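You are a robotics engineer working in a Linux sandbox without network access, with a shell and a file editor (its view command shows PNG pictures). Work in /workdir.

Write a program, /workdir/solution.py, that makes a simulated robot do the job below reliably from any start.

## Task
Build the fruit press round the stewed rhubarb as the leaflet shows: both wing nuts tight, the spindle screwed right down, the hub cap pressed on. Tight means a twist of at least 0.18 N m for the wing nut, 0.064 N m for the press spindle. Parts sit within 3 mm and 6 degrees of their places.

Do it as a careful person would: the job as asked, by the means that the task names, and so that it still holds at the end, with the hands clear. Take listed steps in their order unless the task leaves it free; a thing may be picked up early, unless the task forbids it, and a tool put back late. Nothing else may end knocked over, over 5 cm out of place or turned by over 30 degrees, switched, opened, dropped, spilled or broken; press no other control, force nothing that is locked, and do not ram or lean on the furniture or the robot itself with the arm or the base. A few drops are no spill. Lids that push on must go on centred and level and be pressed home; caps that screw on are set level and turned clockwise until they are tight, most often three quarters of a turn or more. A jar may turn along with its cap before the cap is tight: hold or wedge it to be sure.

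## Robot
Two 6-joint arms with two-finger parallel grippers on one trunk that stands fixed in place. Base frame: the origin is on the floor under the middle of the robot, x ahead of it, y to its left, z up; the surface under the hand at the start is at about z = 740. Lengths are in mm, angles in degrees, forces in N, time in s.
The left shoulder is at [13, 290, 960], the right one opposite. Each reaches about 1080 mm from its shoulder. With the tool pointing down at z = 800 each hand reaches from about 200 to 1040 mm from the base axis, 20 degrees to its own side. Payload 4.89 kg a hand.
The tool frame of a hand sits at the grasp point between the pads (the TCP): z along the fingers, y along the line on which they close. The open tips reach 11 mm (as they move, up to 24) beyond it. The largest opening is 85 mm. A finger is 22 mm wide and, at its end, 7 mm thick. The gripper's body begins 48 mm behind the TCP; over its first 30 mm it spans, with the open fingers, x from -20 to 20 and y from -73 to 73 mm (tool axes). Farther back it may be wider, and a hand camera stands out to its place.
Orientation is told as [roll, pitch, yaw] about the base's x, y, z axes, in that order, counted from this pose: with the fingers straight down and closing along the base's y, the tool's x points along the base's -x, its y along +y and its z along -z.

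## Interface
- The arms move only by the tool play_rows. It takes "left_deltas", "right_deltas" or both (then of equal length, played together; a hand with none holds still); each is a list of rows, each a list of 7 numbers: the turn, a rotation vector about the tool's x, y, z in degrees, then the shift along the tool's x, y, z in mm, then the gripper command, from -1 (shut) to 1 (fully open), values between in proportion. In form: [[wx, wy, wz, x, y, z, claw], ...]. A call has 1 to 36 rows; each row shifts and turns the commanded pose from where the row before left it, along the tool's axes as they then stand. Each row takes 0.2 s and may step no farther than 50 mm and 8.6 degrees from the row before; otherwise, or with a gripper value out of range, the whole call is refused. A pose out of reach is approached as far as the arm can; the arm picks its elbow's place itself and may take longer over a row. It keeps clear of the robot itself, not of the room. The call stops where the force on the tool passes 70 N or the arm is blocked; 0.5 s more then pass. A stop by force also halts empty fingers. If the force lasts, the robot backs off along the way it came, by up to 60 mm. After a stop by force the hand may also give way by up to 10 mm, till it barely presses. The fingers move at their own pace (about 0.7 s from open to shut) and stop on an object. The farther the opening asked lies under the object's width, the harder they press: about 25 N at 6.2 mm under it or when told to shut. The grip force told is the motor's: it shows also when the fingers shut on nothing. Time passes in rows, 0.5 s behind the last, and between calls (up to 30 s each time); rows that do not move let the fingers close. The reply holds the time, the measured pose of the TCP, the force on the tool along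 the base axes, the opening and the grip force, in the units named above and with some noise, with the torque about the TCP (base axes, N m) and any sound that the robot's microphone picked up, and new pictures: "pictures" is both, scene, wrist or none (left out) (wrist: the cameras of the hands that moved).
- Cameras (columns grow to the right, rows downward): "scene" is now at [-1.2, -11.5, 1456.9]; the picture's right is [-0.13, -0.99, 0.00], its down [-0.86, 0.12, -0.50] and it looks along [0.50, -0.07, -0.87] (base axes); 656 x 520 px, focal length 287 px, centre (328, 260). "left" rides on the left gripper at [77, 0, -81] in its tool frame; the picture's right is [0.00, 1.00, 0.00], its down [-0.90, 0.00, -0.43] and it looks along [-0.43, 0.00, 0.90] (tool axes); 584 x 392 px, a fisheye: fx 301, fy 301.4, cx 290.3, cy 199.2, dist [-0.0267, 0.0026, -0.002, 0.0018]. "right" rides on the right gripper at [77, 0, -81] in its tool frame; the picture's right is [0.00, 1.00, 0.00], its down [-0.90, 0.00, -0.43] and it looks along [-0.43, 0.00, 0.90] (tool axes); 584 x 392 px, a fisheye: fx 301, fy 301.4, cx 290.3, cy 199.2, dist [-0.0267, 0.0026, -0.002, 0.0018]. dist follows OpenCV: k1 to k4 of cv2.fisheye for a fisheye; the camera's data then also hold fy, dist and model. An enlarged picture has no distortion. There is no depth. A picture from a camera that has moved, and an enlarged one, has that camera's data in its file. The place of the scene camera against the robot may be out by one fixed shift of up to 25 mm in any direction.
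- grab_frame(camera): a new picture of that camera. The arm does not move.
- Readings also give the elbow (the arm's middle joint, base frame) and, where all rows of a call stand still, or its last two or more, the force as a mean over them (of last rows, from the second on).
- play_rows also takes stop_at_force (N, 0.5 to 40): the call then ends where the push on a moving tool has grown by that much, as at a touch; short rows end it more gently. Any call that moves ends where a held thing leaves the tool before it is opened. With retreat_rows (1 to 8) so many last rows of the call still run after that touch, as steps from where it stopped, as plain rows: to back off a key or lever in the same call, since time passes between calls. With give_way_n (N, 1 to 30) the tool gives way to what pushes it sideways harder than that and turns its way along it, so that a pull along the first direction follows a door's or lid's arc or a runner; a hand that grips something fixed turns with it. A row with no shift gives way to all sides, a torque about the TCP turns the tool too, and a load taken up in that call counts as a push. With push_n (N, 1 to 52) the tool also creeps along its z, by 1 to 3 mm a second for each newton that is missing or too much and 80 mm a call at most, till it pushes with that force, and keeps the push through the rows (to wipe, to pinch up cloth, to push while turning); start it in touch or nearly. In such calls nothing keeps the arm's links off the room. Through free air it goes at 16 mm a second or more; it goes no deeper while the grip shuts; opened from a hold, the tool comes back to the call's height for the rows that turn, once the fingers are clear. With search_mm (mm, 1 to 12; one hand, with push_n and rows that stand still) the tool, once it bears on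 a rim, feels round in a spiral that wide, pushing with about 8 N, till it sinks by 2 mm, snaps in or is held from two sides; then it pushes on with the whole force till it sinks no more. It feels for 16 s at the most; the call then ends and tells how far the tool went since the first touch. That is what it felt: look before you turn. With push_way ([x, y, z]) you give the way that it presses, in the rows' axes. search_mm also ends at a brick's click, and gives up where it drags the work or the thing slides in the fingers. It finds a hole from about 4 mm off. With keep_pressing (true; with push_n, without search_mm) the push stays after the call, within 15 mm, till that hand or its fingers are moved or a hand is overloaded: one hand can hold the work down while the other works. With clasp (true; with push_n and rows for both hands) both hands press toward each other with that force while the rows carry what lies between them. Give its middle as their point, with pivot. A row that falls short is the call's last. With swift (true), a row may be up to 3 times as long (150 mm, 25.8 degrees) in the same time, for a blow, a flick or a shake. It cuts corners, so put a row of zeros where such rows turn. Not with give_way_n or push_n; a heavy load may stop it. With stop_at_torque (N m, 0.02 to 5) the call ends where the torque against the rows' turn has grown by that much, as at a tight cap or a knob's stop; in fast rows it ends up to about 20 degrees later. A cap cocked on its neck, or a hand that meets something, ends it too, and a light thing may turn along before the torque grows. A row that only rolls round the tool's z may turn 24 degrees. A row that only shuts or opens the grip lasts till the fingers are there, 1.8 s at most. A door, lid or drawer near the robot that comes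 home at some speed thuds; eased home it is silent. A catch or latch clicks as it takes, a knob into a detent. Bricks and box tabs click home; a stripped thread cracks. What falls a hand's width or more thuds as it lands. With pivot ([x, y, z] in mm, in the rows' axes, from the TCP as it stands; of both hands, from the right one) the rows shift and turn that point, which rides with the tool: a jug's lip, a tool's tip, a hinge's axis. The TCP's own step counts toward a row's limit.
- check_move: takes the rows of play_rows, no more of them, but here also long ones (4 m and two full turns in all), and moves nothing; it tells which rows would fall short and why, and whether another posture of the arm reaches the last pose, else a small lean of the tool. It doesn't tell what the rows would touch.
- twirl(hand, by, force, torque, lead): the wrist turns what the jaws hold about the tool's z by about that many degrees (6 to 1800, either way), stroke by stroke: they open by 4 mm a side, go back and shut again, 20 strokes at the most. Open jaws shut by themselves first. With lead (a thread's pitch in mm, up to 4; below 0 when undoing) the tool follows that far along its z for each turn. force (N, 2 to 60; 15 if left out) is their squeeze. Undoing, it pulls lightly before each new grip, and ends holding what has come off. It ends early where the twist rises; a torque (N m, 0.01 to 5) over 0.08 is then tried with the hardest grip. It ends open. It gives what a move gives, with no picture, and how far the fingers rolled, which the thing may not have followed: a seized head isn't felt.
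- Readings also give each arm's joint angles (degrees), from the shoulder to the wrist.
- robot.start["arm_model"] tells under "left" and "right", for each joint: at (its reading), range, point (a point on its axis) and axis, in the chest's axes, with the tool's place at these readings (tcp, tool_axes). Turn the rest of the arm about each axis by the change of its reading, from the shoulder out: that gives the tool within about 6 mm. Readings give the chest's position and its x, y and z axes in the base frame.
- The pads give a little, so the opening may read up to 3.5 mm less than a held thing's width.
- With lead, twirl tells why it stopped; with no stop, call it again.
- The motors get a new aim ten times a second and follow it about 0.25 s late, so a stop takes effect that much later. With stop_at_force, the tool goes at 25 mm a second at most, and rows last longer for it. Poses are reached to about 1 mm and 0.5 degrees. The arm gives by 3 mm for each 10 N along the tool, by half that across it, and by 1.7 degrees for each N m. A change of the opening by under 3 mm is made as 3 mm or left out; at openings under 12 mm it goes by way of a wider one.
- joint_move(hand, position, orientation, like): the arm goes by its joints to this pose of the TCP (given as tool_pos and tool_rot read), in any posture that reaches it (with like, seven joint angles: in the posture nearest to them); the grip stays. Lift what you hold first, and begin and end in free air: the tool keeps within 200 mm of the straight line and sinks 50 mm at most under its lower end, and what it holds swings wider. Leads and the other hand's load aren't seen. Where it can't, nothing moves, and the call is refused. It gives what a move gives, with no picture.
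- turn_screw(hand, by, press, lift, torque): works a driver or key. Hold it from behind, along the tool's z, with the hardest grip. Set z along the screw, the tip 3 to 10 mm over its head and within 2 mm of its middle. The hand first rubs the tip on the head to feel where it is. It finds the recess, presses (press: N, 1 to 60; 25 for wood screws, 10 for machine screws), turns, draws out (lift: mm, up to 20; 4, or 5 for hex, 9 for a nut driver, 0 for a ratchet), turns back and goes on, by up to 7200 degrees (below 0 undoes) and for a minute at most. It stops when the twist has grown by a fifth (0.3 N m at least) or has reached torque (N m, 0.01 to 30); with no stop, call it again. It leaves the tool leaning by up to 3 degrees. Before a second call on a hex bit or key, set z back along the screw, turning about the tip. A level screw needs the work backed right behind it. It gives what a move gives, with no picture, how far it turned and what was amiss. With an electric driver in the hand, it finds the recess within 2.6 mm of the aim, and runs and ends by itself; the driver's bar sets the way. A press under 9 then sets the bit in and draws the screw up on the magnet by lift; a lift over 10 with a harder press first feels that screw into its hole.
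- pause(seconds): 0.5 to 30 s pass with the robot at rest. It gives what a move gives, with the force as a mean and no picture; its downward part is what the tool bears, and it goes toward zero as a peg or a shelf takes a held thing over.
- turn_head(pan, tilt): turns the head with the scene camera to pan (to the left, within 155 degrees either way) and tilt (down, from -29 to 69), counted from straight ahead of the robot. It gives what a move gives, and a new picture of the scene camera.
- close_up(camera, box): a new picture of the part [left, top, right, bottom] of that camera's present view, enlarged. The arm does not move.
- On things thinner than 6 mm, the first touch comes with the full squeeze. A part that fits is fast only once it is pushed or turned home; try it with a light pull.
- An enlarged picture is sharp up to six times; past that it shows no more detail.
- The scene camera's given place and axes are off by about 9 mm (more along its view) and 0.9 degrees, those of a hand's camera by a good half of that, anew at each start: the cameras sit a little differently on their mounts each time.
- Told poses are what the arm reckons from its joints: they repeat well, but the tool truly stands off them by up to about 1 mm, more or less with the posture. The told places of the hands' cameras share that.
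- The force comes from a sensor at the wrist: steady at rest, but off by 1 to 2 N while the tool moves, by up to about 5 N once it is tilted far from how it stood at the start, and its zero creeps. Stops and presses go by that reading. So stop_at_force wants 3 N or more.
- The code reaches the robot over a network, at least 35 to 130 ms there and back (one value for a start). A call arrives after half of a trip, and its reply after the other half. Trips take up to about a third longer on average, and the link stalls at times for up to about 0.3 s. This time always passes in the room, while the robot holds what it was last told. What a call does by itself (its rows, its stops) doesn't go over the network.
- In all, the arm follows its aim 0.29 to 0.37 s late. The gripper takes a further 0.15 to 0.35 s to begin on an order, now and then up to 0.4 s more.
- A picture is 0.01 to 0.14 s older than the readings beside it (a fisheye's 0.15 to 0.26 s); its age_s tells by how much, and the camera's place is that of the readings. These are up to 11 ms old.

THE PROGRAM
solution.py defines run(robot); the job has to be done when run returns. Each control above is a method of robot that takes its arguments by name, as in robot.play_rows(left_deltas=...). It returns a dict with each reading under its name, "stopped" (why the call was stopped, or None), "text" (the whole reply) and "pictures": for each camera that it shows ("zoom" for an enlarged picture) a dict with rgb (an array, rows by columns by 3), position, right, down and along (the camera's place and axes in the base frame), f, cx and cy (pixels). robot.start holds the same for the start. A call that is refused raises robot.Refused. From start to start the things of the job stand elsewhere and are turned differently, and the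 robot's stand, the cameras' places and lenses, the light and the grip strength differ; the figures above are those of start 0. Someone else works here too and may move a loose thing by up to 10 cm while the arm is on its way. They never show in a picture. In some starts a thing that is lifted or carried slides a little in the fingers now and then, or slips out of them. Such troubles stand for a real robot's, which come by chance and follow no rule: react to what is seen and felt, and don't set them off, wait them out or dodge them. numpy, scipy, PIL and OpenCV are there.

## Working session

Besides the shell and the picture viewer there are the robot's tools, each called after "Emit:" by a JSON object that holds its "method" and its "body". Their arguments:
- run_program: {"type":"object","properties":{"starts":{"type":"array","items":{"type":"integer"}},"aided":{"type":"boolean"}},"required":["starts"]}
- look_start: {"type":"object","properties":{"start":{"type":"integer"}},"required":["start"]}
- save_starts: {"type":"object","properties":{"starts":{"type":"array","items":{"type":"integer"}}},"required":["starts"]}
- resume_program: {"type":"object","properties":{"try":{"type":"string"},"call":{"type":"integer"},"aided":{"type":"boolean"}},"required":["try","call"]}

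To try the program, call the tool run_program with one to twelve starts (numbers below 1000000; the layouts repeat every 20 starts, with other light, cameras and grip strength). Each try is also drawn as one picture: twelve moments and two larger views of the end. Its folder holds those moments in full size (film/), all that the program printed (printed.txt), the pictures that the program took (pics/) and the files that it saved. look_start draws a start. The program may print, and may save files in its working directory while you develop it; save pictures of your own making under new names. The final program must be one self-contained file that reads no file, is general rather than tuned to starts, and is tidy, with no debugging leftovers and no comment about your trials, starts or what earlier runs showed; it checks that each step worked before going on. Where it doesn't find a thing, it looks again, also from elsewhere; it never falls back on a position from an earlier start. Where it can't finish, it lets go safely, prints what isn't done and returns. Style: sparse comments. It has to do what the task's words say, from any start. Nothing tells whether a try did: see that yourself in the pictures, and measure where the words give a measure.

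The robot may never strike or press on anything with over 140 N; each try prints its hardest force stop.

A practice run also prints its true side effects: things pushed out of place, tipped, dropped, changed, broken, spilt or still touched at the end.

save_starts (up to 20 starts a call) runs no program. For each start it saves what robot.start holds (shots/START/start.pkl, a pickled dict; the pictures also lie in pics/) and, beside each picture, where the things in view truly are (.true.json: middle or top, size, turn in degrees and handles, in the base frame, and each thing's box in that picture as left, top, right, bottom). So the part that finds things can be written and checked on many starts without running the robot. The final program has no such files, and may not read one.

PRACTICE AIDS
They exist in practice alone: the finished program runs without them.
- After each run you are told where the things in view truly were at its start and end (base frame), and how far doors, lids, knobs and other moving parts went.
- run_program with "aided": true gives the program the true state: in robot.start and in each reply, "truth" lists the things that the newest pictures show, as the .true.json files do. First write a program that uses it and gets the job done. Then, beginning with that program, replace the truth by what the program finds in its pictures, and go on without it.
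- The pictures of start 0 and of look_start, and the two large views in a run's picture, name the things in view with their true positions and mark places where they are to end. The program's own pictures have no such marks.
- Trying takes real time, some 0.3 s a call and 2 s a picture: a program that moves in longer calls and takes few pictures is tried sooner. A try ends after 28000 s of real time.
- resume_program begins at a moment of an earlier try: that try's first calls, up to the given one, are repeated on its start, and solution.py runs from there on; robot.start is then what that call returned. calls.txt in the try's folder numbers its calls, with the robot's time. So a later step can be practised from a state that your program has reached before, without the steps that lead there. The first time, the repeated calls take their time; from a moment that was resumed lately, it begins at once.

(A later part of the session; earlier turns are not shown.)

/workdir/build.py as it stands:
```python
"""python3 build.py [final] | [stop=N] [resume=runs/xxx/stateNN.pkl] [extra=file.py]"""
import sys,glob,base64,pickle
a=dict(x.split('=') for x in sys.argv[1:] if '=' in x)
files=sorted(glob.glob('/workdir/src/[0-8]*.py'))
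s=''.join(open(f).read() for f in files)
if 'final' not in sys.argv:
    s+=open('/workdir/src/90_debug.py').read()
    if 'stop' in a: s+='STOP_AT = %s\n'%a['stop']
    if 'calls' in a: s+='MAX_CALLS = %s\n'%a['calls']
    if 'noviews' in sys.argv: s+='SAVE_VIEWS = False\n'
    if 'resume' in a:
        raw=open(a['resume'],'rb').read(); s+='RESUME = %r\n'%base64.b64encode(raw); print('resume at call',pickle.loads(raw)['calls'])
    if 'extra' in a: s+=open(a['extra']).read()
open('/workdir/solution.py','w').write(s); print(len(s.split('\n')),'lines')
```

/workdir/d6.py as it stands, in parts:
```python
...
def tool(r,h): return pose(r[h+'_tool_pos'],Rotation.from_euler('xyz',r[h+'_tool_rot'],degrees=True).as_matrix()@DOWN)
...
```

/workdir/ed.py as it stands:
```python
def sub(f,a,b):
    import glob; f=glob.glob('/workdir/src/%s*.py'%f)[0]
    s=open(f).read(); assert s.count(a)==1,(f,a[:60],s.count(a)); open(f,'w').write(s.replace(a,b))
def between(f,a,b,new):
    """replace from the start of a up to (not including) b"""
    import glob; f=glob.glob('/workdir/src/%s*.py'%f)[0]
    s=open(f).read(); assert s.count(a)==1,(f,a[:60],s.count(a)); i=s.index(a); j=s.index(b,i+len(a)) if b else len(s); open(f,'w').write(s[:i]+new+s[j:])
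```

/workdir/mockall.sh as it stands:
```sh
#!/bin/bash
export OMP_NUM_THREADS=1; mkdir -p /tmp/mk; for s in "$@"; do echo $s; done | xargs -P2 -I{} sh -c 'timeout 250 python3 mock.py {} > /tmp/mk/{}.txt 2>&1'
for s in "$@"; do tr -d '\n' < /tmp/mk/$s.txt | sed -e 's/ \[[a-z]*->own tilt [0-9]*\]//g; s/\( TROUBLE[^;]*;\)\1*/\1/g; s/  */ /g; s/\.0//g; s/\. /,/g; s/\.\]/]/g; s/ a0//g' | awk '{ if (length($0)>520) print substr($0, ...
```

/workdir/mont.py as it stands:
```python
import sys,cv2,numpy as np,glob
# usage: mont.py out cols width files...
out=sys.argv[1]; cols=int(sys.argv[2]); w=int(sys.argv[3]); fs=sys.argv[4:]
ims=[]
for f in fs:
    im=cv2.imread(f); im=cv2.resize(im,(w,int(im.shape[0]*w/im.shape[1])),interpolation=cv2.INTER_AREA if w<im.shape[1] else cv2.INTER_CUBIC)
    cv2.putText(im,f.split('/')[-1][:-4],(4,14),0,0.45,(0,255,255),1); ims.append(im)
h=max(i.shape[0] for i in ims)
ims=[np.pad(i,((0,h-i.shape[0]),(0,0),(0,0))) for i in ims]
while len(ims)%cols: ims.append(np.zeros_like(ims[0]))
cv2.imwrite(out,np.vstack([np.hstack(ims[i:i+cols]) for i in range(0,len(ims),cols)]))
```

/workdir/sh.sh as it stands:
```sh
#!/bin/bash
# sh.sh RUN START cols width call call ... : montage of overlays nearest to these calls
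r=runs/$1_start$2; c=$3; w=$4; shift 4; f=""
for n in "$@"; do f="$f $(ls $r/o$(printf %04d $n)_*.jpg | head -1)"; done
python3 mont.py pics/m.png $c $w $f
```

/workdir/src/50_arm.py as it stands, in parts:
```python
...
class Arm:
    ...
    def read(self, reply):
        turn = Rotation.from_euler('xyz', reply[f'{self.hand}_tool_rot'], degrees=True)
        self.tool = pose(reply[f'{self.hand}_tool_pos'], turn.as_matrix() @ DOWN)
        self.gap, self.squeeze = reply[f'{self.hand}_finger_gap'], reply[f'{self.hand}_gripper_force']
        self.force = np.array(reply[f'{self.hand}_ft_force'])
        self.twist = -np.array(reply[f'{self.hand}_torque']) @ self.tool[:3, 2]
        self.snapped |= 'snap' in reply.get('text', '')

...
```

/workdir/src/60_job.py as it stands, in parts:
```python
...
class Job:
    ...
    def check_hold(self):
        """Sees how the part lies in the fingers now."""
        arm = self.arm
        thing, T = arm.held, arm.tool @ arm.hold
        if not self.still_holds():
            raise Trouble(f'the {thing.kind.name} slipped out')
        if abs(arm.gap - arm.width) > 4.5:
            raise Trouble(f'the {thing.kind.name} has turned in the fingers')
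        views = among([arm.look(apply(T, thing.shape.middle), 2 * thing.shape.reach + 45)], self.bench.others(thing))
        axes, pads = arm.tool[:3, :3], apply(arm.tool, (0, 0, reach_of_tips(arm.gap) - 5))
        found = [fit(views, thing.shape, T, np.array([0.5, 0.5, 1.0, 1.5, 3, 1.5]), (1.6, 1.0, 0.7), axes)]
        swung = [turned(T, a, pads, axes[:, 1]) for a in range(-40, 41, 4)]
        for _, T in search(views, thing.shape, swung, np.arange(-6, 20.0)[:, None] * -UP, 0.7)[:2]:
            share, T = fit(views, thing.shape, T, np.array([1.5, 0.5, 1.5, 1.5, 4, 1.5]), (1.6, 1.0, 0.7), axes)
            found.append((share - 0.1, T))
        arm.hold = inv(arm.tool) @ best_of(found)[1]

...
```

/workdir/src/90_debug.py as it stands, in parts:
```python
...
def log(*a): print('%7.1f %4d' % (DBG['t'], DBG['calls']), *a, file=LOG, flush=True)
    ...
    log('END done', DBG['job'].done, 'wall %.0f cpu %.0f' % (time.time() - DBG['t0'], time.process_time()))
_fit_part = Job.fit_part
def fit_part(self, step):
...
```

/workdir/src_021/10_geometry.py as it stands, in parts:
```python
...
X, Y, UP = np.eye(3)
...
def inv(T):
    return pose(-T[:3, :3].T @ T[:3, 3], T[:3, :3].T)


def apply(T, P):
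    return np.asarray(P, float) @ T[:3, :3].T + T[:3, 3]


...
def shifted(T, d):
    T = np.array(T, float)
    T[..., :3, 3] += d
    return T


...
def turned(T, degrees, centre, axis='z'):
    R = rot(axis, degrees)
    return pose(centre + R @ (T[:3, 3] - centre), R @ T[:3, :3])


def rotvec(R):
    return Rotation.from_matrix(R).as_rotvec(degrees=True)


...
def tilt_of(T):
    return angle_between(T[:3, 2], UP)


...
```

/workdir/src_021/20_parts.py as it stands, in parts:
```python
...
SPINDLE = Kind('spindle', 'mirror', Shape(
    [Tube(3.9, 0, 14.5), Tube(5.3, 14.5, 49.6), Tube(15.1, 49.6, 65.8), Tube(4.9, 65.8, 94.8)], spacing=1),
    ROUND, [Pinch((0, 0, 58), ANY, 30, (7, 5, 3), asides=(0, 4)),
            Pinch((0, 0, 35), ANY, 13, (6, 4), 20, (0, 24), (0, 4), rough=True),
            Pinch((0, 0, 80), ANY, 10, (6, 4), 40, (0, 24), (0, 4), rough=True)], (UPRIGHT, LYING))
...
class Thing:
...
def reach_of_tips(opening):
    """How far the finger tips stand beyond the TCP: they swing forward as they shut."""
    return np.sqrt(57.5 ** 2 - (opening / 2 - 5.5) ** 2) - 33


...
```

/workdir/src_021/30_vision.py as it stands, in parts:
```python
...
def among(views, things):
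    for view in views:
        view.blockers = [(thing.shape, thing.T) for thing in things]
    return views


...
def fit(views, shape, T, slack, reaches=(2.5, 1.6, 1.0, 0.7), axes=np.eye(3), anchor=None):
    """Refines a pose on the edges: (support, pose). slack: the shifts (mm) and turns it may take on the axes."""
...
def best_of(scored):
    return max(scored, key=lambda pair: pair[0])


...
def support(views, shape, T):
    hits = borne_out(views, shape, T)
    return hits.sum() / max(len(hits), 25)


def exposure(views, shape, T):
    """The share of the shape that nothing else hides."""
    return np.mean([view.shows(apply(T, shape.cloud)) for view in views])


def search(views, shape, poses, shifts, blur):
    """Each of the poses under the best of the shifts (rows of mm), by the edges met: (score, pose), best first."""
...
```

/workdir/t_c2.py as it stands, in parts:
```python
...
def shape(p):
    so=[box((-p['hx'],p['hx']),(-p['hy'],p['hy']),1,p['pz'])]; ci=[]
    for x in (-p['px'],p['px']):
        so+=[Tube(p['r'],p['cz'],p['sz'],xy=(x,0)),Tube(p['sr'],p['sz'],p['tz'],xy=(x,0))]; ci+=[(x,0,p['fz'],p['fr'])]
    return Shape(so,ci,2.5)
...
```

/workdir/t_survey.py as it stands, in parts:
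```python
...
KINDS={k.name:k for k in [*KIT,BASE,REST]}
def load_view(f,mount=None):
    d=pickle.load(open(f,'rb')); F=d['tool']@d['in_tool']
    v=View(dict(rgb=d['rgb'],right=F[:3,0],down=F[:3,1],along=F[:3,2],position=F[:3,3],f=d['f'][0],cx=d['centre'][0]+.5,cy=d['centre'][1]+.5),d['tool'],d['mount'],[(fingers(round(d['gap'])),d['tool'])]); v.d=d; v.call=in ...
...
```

```bash
cd /workdir && ls t_*.py; sed -n 1,40p t_hold.py 2>/dev/null; sed -n 1,30p t_insp.py
```

```text
t_base.py
t_body.py
t_body2.py
t_c.py
t_c2.py
t_cal.py
t_cand.py
t_cap.py
t_case.py
t_chart.py
t_col.py
t_crop.py
t_d.py
t_dbg.py
t_det.py
t_env.py
t_f.py
t_hsv.py
t_insp.py
t_log.py
t_mat.py
t_n.py
t_nudge.py
t_nuts.py
t_over.py
t_picks.py
t_plan.py
t_pop.py
t_res.py
t_resurvey.py
t_s.py
t_sc.py
t_shape.py
t_shape2.py
t_shape3.py
t_shape4.py
t_state.py
t_stuck.py
t_survey.py
t_tight.py
t_top.py
t_track.py
t_truth.py
t_truth2.py
"""t_insp.py RUNGLOB kindword... : replay the inspections with the present code"""
from t_survey import *
import re
for d in sorted(glob.glob('runs/%s'%sys.argv[1])):
    S=pickle.load(open(d+'/state00.pkl','rb')); files=sorted(glob.glob(d+'/v*.pkl'))
    for line in open(d+'/log.txt'):
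        m=re.match(r'\s*[\d.]+\s+(\d+) inspect (.*?) (-?\d\.\d\d) \[(.*?)\] tilt ([\d.]+) yaw (-?[\d.]+) moved ([\d.]+) ([\d.]+)',line)
        if not m or m[2].split()[-1] not in sys.argv[2:]: continue
        c=int(m[1]); kind=KINDS[m[2]]; i=files.index(d+'/v%04d.pkl'%c)
        only=[int(a) for a in sys.argv[2:] if a.isdigit()]
        if only and c not in only: continue
        if 'bad' in sys.argv and float(m[3])>0.8: continue
        views=[load_view(f) for f in files[i-1:i+1]]; v=views[0]; b=bench_of(S); b.unseen=[]; b.mat.T=v.d['mat']; b.things=[]
        for n,T,fitted in v.d['things']: b.things.append(Thing(KINDS[n],T)); b.things[-1].fitted=fitted
        b.base=b.things[0]
        thing=min(b.all_of(kind),key=lambda t:np.linalg.norm(v.project(t.middle)-v.size/2))
        t0=time.time(); share,T=b.identify(among(views,b.others(thing)),thing)
        old=np.array(m[4].split(),float); dp=np.linalg.norm(T[:3,3]-old)
        diff=dp>1.5 or abs(share-float(m[3]))>0.05
        if diff or share<0.8 or 'all' in sys.argv:
            print(d[-2:],c,kind.name,'old',m[3],old,'t',m[5],'y',m[6],'| new %.2f'%share,T[:3,3].round(1),'t %.0f y %.0f r %.0f'%(tilt_of(T),yaw_of(T),np.degrees(np.arcsin(T[2,0]))),'DIFF' if diff else '','%.1fs'%(time.time()-t0),flush=True)
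            if 'draw' in sys.argv: sheet([overlay(x,[(kind.shape,T)]) for x in views],'pics/i%s_%d.png'%(d[-2:],c),2,300)
```

```bash
cd /workdir && python3 build.py >/dev/null && cat > t_hold.py <<'EOF'
from t_survey import *
import re
for d in sorted(glob.glob('runs/%s'%sys.argv[1])):
    for line in open(d+'/log.txt'):
        m=re.match(r'\s*[\d.]+\s+(\d+) hold (\d\.\d\d) shift \[(.*?)\] turn \[(.*?)\]',line)
        if not m: continue
        sh,tu=np.array(m[3].split(),float),np.array(m[4].split(),float)
        if np.abs(sh).max()<4 and np.abs(tu).max()<6 and float(m[2])>0.5: continue
        v=load_view(d+'/v%04d.pkl'%int(m[1])); kind=KINDS[v.d['held']]; T0=v.tool@v.d['hold']
        others=[Thing(KINDS[n],T) for n,T,f in v.d['things'] if n!=kind.name or f]
        views=among([v],others); axes,pads=v.tool[:3,:3],apply(v.tool,(0,0,reach_of_tips(v.d['gap'])-5)); out=[]
        for top in 20,42:
            found=[fit(views,kind.shape,T0,np.array([0.5,0.5,1.0,1.5,3,1.5]),(1.6,1.0,0.7),axes)]
            swung=[turned(T0,a,pads,axes[:,1]) for a in range(-40,41,4)]
            for _,T in search(views,kind.shape,swung,np.arange(-6,top*1.0)[:,None]*-UP,0.7)[:2]:
                s,T=fit(views,kind.shape,T,np.array([1.5,0.5,1.5,1.5,4,1.5]),(1.6,1.0,0.7),axes); found.append((s-0.1,T))
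            s,T=best_of(found); H=inv(v.tool)@T; H0=v.d['hold']
            out.append('%.2f %s %s'%(s,(apply(H,kind.shape.middle)-apply(H0,kind.shape.middle)).round(1),rotvec(H[:3,:3]@H0[:3,:3].T).round(0)))
        print(d[-3:],m[1],kind.name[-7:],v.d['gap'],'%.2f'%found[0][0],re.sub(' +',' ',' | '.join(out) if out[0]!=out[1] else out[0]),flush=True)
EOF
OMP_NUM_THREADS=1 timeout 500 python3 t_hold.py '02[01]_start*'
```

```text
125 72 ice pan 3.6 0.59 0.60 [ 0.8 -0.3 4. ] [1. 1. 0.]
127 705 ing nut 18.0 0.80 0.88 [ 0.1 -0.2 1.5] [-0. -8. -0.]
128 956 hub cap 22.0 0.76 0.76 [-0.5 0.1 1.1] [ 0. -11. 0.]
135 94 ice pan 3.2 0.50 0.50 [-0.3 0. -0.3] [-0. 2. 0.]
135 98 ice pan 3.2 0.50 0.50 [-0.1 0.1 0.5] [ 0. 1. -0.]
137 106 basket 6.4 0.43 0.43 [-0.3 0.3 0.4] [ 0. 0. -1.]
137 117 basket 6.4 0.39 0.39 [-0.2 0.1 0. ] [ 0. -0. 0.]
145 98 ice pan 3.5 0.46 0.54 [-0.5 -0.3 4. ] [-0. 1. -0.]
147 262 ure pad 55.2 0.33 0.76 [ 1.1 -0.3 7.7] [-0. 2. 0.]
147 630 ing nut 17.2 0.73 0.78 [ 0.3 -0.5 -2.9] [ 0. 8. -1.]
149 235 g block 20.0 0.76 0.81 [-1.1 -0.1 2.2] [ -0. -11. 0.]
154 73 ice pan 3.6 0.50 0.50 [ 0.1 -0.3 1.7] [-0. -0. -1.]
155 1220 spindle 29.2 0.41 0.41 [ 0.1 -0.3 0.4] [ 0. -0. -0.]
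155 1662 spindle 29.5 0.35 0.35 [ 0.6 -0.1 2.4] [ 0. -10. 0.]
155 1666 spindle 29.5 0.32 0.34 [ 7.2 -0.1 1.2] [ 0. 15. 0.]
155 1669 spindle 29.5 0.43 0.74 [ 6.8 -0.1 -1.3] [-0. 12. -0.]
157 77 ice pan 2.9 0.52 0.60 [ 0.4 -0.2 4.5] [-1. -0. -1.]
157 449 ing nut 17.2 0.58 0.87 [ 0. -0.4 1.4] [ 0. -8. 1.]
157 933 spindle 10.0 0.38 0.46 [-3.4 0.1 12.4] [ 1. -25. 0.]
157 937 spindle 10.0 0.49 0.49 [-2.8 -0.3 15.8] [ 0. 12. 0.]
157 975 spindle 29.6 0.48 0.63 [-0.5 0. 2.7] [-0. -8. 0.]
```

```bash
cd /workdir && ./sh.sh 021 157 3 400 933 937 940
```

```text
(no output)
```

View /workdir/pics/m.png

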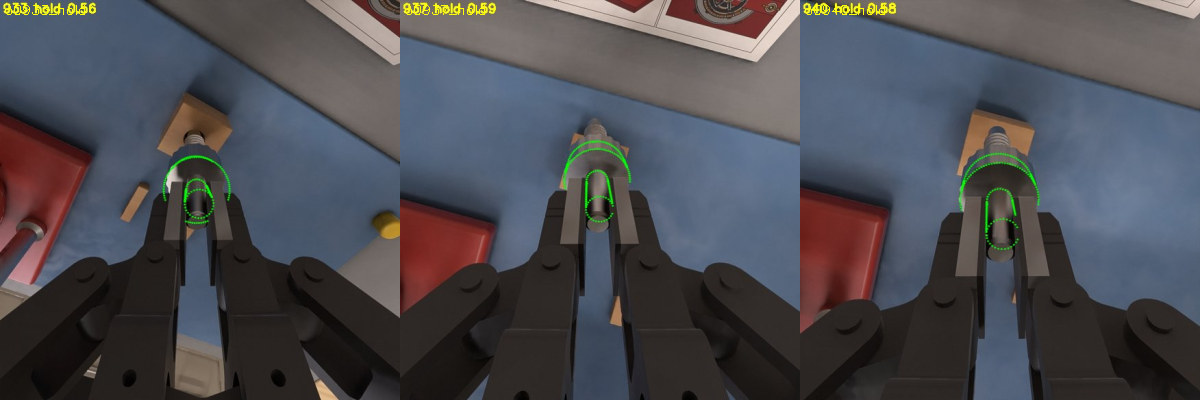

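```bash
cd /workdir && sed -n '/^def search/,/^def [a-z_]*(/p' src/30_vision.py | head -40; cat > t_h2.py <<'EOF'
from t_survey import *
v=load_view('runs/021_start157/v0933.pkl'); kind=SPINDLE; T0=v.tool@v.d['hold']
others=[Thing(KINDS[n],T) for n,T,f in v.d['things'] if n!=kind.name or f]
views=among([v],others); axes=v.tool[:3,:3]
for dz in range(0,36,4):
    T=shifted(T0,-dz*UP); s,T2=fit(views,kind.shape,T,np.array([1.5,0.5,1.5,1.5,4,1.5]),(1.6,1.0,0.7),axes)
    print(dz,'%.2f %.2f'%(support(views,kind.shape,T),s),(T2[:3,3]-T0[:3,3]).round(1),'%.0f'%tilt_of(T2))
EOF
python3 t_h2.py
```

```text
def search(views, shape, poses, shifts, blur):
    """Each of the poses under the best of the shifts (rows of mm), by the edges met: (score, pose), best first."""
    found = []
    for T in poses:
        met = np.hstack([view.edges_met(shape, T, shifts, blur) for view in views])
        if met.shape[1] >= 10:
            score = met.mean(1)
            found.append((score.max(), shifted(T, shifts[score.argmax()])))
    return sorted(found, key=lambda f: -f[0])


def grid(reach, step, heights=(0,)):
0 0.21 0.35 [0.6 0.8 0.3] 1
4 0.28 0.39 [-0.9 -0.  -3.7] 1
8 0.38 0.52 [ 1.6  1.1 -8.8] 1
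12 0.39 0.53 [  0.5   0.7 -12. ] 1
16 0.38 0.32 [  0.5   0.6 -16.4] 1
20 0.41 0.45 [  0.6  -0.2 -20.4] 1
24 0.51 0.76 [  1.6   0.1 -25. ] 1
28 0.69 0.87 [ -1.3  -1.  -27.9] 1
32 0.51 0.54 [ -0.7   0.  -31.5] 0
```

```bash
cd /workdir && cat >> t_h2.py <<'EOF'
pads=apply(v.tool,(0,0,reach_of_tips(v.d['gap'])-5))
swung=[turned(T0,a,pads,axes[:,1]) for a in range(-40,41,4)]
for s,T in search(views,kind.shape,swung,np.arange(-6,36.0)[:,None]*-UP,0.7)[:12]:
    print('%.2f tilt %.0f'%(s,tilt_of(T)),'%.2f'%fit(views,kind.shape,T,np.array([1.5,0.5,1.5,1.5,4,1.5]),(1.6,1.0,0.7),axes)[0],'exp %.2f'%exposure(views,kind.shape,T),end=' | ')
EOF
python3 t_h2.py | tail -1
```

```text
0.62 tilt 24 0.56 exp 0.84 | 0.59 tilt 28 0.52 exp 0.84 | 0.55 tilt 0 0.52 exp 0.81 | 0.54 tilt 20 0.47 exp 0.84 | 0.54 tilt 4 0.60 exp 0.82 | 0.54 tilt 8 0.66 exp 0.82 | 0.52 tilt 16 0.57 exp 0.83 | 0.52 tilt 4 0.66 exp 0.81 | 0.48 tilt 12 0.63 exp 0.85 | 0.48 tilt 36 0.56 exp 0.79 | 0.47 tilt 8 0.60 exp 0.81 | 0.46 tilt 32 0.48 exp 0.83 | 
```

```bash
cd /workdir && python3 - <<'EOF'
s=open('t_hold.py').read()
s=s.replace("for _,T in search(views,kind.shape,swung,np.arange(-6,top*1.0)[:,None]*-UP,0.7)[:2]:","for _,T in search(views,kind.shape,swung,np.arange(-6,20.0)[:,None]*-UP,0.7)[:2]+[(0,shifted(T0,-z*UP)) for z in range(4,33,4) if top>20]:").replace("float(m[2])>0.5","float(m[2])>0.62")
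s=s.replace("        print(d[-3:]","        if out[0]!=out[1]: print(d[-3:]")
open('t_hold.py','w').write(s)
EOF
OMP_NUM_THREADS=1 timeout 550 python3 t_hold.py '02[01]_start*'
```

```text
135 98 ice pan 3.2 0.50 0.50 [-0.1 0.1 0.5] [ 0. 1. -0.] | 0.58 [-1.4 -0.3 4.1] [ 0. 0. -1.]
145 98 ice pan 3.5 0.46 0.54 [-0.5 -0.3 4. ] [-0. 1. -0.] | 0.55 [-0.5 -0.2 3.8] [-0. 1. -0.]
147 72 ice pan 3.5 0.53 0.53 [ 0.3 -0.5 0.1] [ 0. 0. -0.] | 0.54 [ 0.4 -0.1 2.8] [ 1. 0. -0.]
147 262 ure pad 55.2 0.33 0.76 [ 1.1 -0.3 7.7] [-0. 2. 0.] | 0.77 [ 0.9 -0.3 8.1] [-0. 2. 0.]
155 72 ice pan 4.3 0.61 0.61 [-0.5 0.4 0.2] [0. 0. 0.] | 0.62 [-0.7 0.2 2.8] [-0. 1. -0.]
157 933 spindle 10.0 0.38 0.46 [-3.4 0.1 12.4] [ 1. -25. 0.] | 0.77 [-0.8 0.1 27.9] [-0. -1. -0.]
```

```bash
cd /workdir && cat > e.py <<'EOF'
from ed import *
sub('60',"""        for _, T in search(views, thing.shape, swung, np.arange(-6, 20.0)[:, None] * -UP, 0.7)[:2]:
""","""        guesses = [guess for _, guess in search(views, thing.shape, swung, np.arange(-6, 20.0)[:, None] * -UP, 0.7)[:2]]
        for T in guesses + [shifted(T, -slide * UP) for slide in range(20, 33, 4)]:
""")
EOF
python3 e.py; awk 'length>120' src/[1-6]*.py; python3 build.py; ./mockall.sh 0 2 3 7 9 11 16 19
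```

```text
2224 lines
0 (board l l12 d7) (block l l0 d7) (pad r l-12 d3) (collar r l-12 d7) (collar r l24 d7 a4) (washer r l0 d3 a4) [nut->[ 402,-370] tilt 63] [nut->[ 421,-427] tilt 64] [spindle->[ 491,-223] tilt 82] done 17 sim 1255 calls 704 cpu 73
2 (board l l12 d7) (block l l12 d5) (collar r l-24 d7 a-4) (collar r l-24 d7 a-4) (nut l l0 d2) [nut->[391,246] tilt 62] NUDGE True [ 80,-29] tilt 24 [nut->[ 443,-378] tilt 68] done 17 sim 1246 calls 704 cpu 71
3 [nut->[ 616,-305] tilt 63] [nut->[ 621,-429] tilt 61] (spindle r l24 d5 a-4) [spindle->[ 780,-251] tilt 65] done 17 sim 1198 calls 696 cpu 63
7 (block r l-24 d5) (pad r l-12 d1.5 a4) (collar r l12 d7 a4) [nut->[ 410,-334] tilt 64] (nut r l12 d5 a-2 rough) [nut->[ 428,-372] tilt 12] [nut->[ 419,-376] tilt 64] (spindle r l-12 d7) (spindle r l0 d6 a-4 rough) (spindle r l-12 d7 a-4) [spindle->[ 419,-352] tilt 0] (spindle r l-12 d7 a-4) [spindle->[ 489,-172] tilt 79] done 17 sim 1273 calls 741 cpu 71
9 (block r l12 d5) (block l l0 d7) (collar r l24 d7) (nut r l0 d6 rough) [nut->[ 424,-469] tilt 0] [nut->[ 421,-478] tilt 64] done 17 sim 1195 calls 691 cpu 60
11 (board r l0 d7) (block l l0 d7) (collar r l-24 d5) (collar r l-12 d7) (nut l l0 d2) [nut->[392,247] tilt 62] (nut l l0 d6) [nut->[ 378,-292] tilt 59] (spindle r l-12 d7 a-4) (spindle r l0 d6 rough) (spindle r l-12 d7) [spindle->[468,229] tilt 0] (spindle l l36 d7) [spindle->[ 497,-177] tilt 55] done 17 sim 1325 calls 735 cpu 69
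16 (board l l12 d7) (block l l-12 d7) (block r l12 d7) (pad r l-24 d1.5) (collar r l-12 d7) [nut->[ 434,-420] tilt 63] (nut r l0 d6 a-2) [nut->[ 419,-427] tilt 67] (spindle r l-12 d3) (spindle r l0 d6 rough) (spindle r l-12 d7) [spindle->[464,177] tilt 0] (spindle l l36 d7) [spindle->[ 493,-226] tilt 54] done 17 sim 1270 calls 729 cpu 69
19 (block r l-12 d7) (pad r l-12 d1.5 a7) [nut->[ 444,-400] tilt 64] NUDGE True [ -5,-30] tilt 0 [nut->[ 450,-426] tilt 63] (spindle r l-12 d7) (spindle r l0 d6 rough) (spindle r l-12 d7) [spindle->[527,207] tilt 0] (spindle r l-12 d7) [spindle->[ 540,-223] tilt 75] done 17 sim 1302 calls 743 cpu 70
```

```bash
cd /workdir && python3 - <<'EOF'
s=open('src/90_debug.py').read()
s=s[:s.index('_fit_part = Job.fit_part')]
open('src/90_debug.py','w').write(s)
EOF
python3 build.py; df -h /workdir | tail -1
```

```text
2217 lines
/dev/vda        252G   16G   66G  20% /
```

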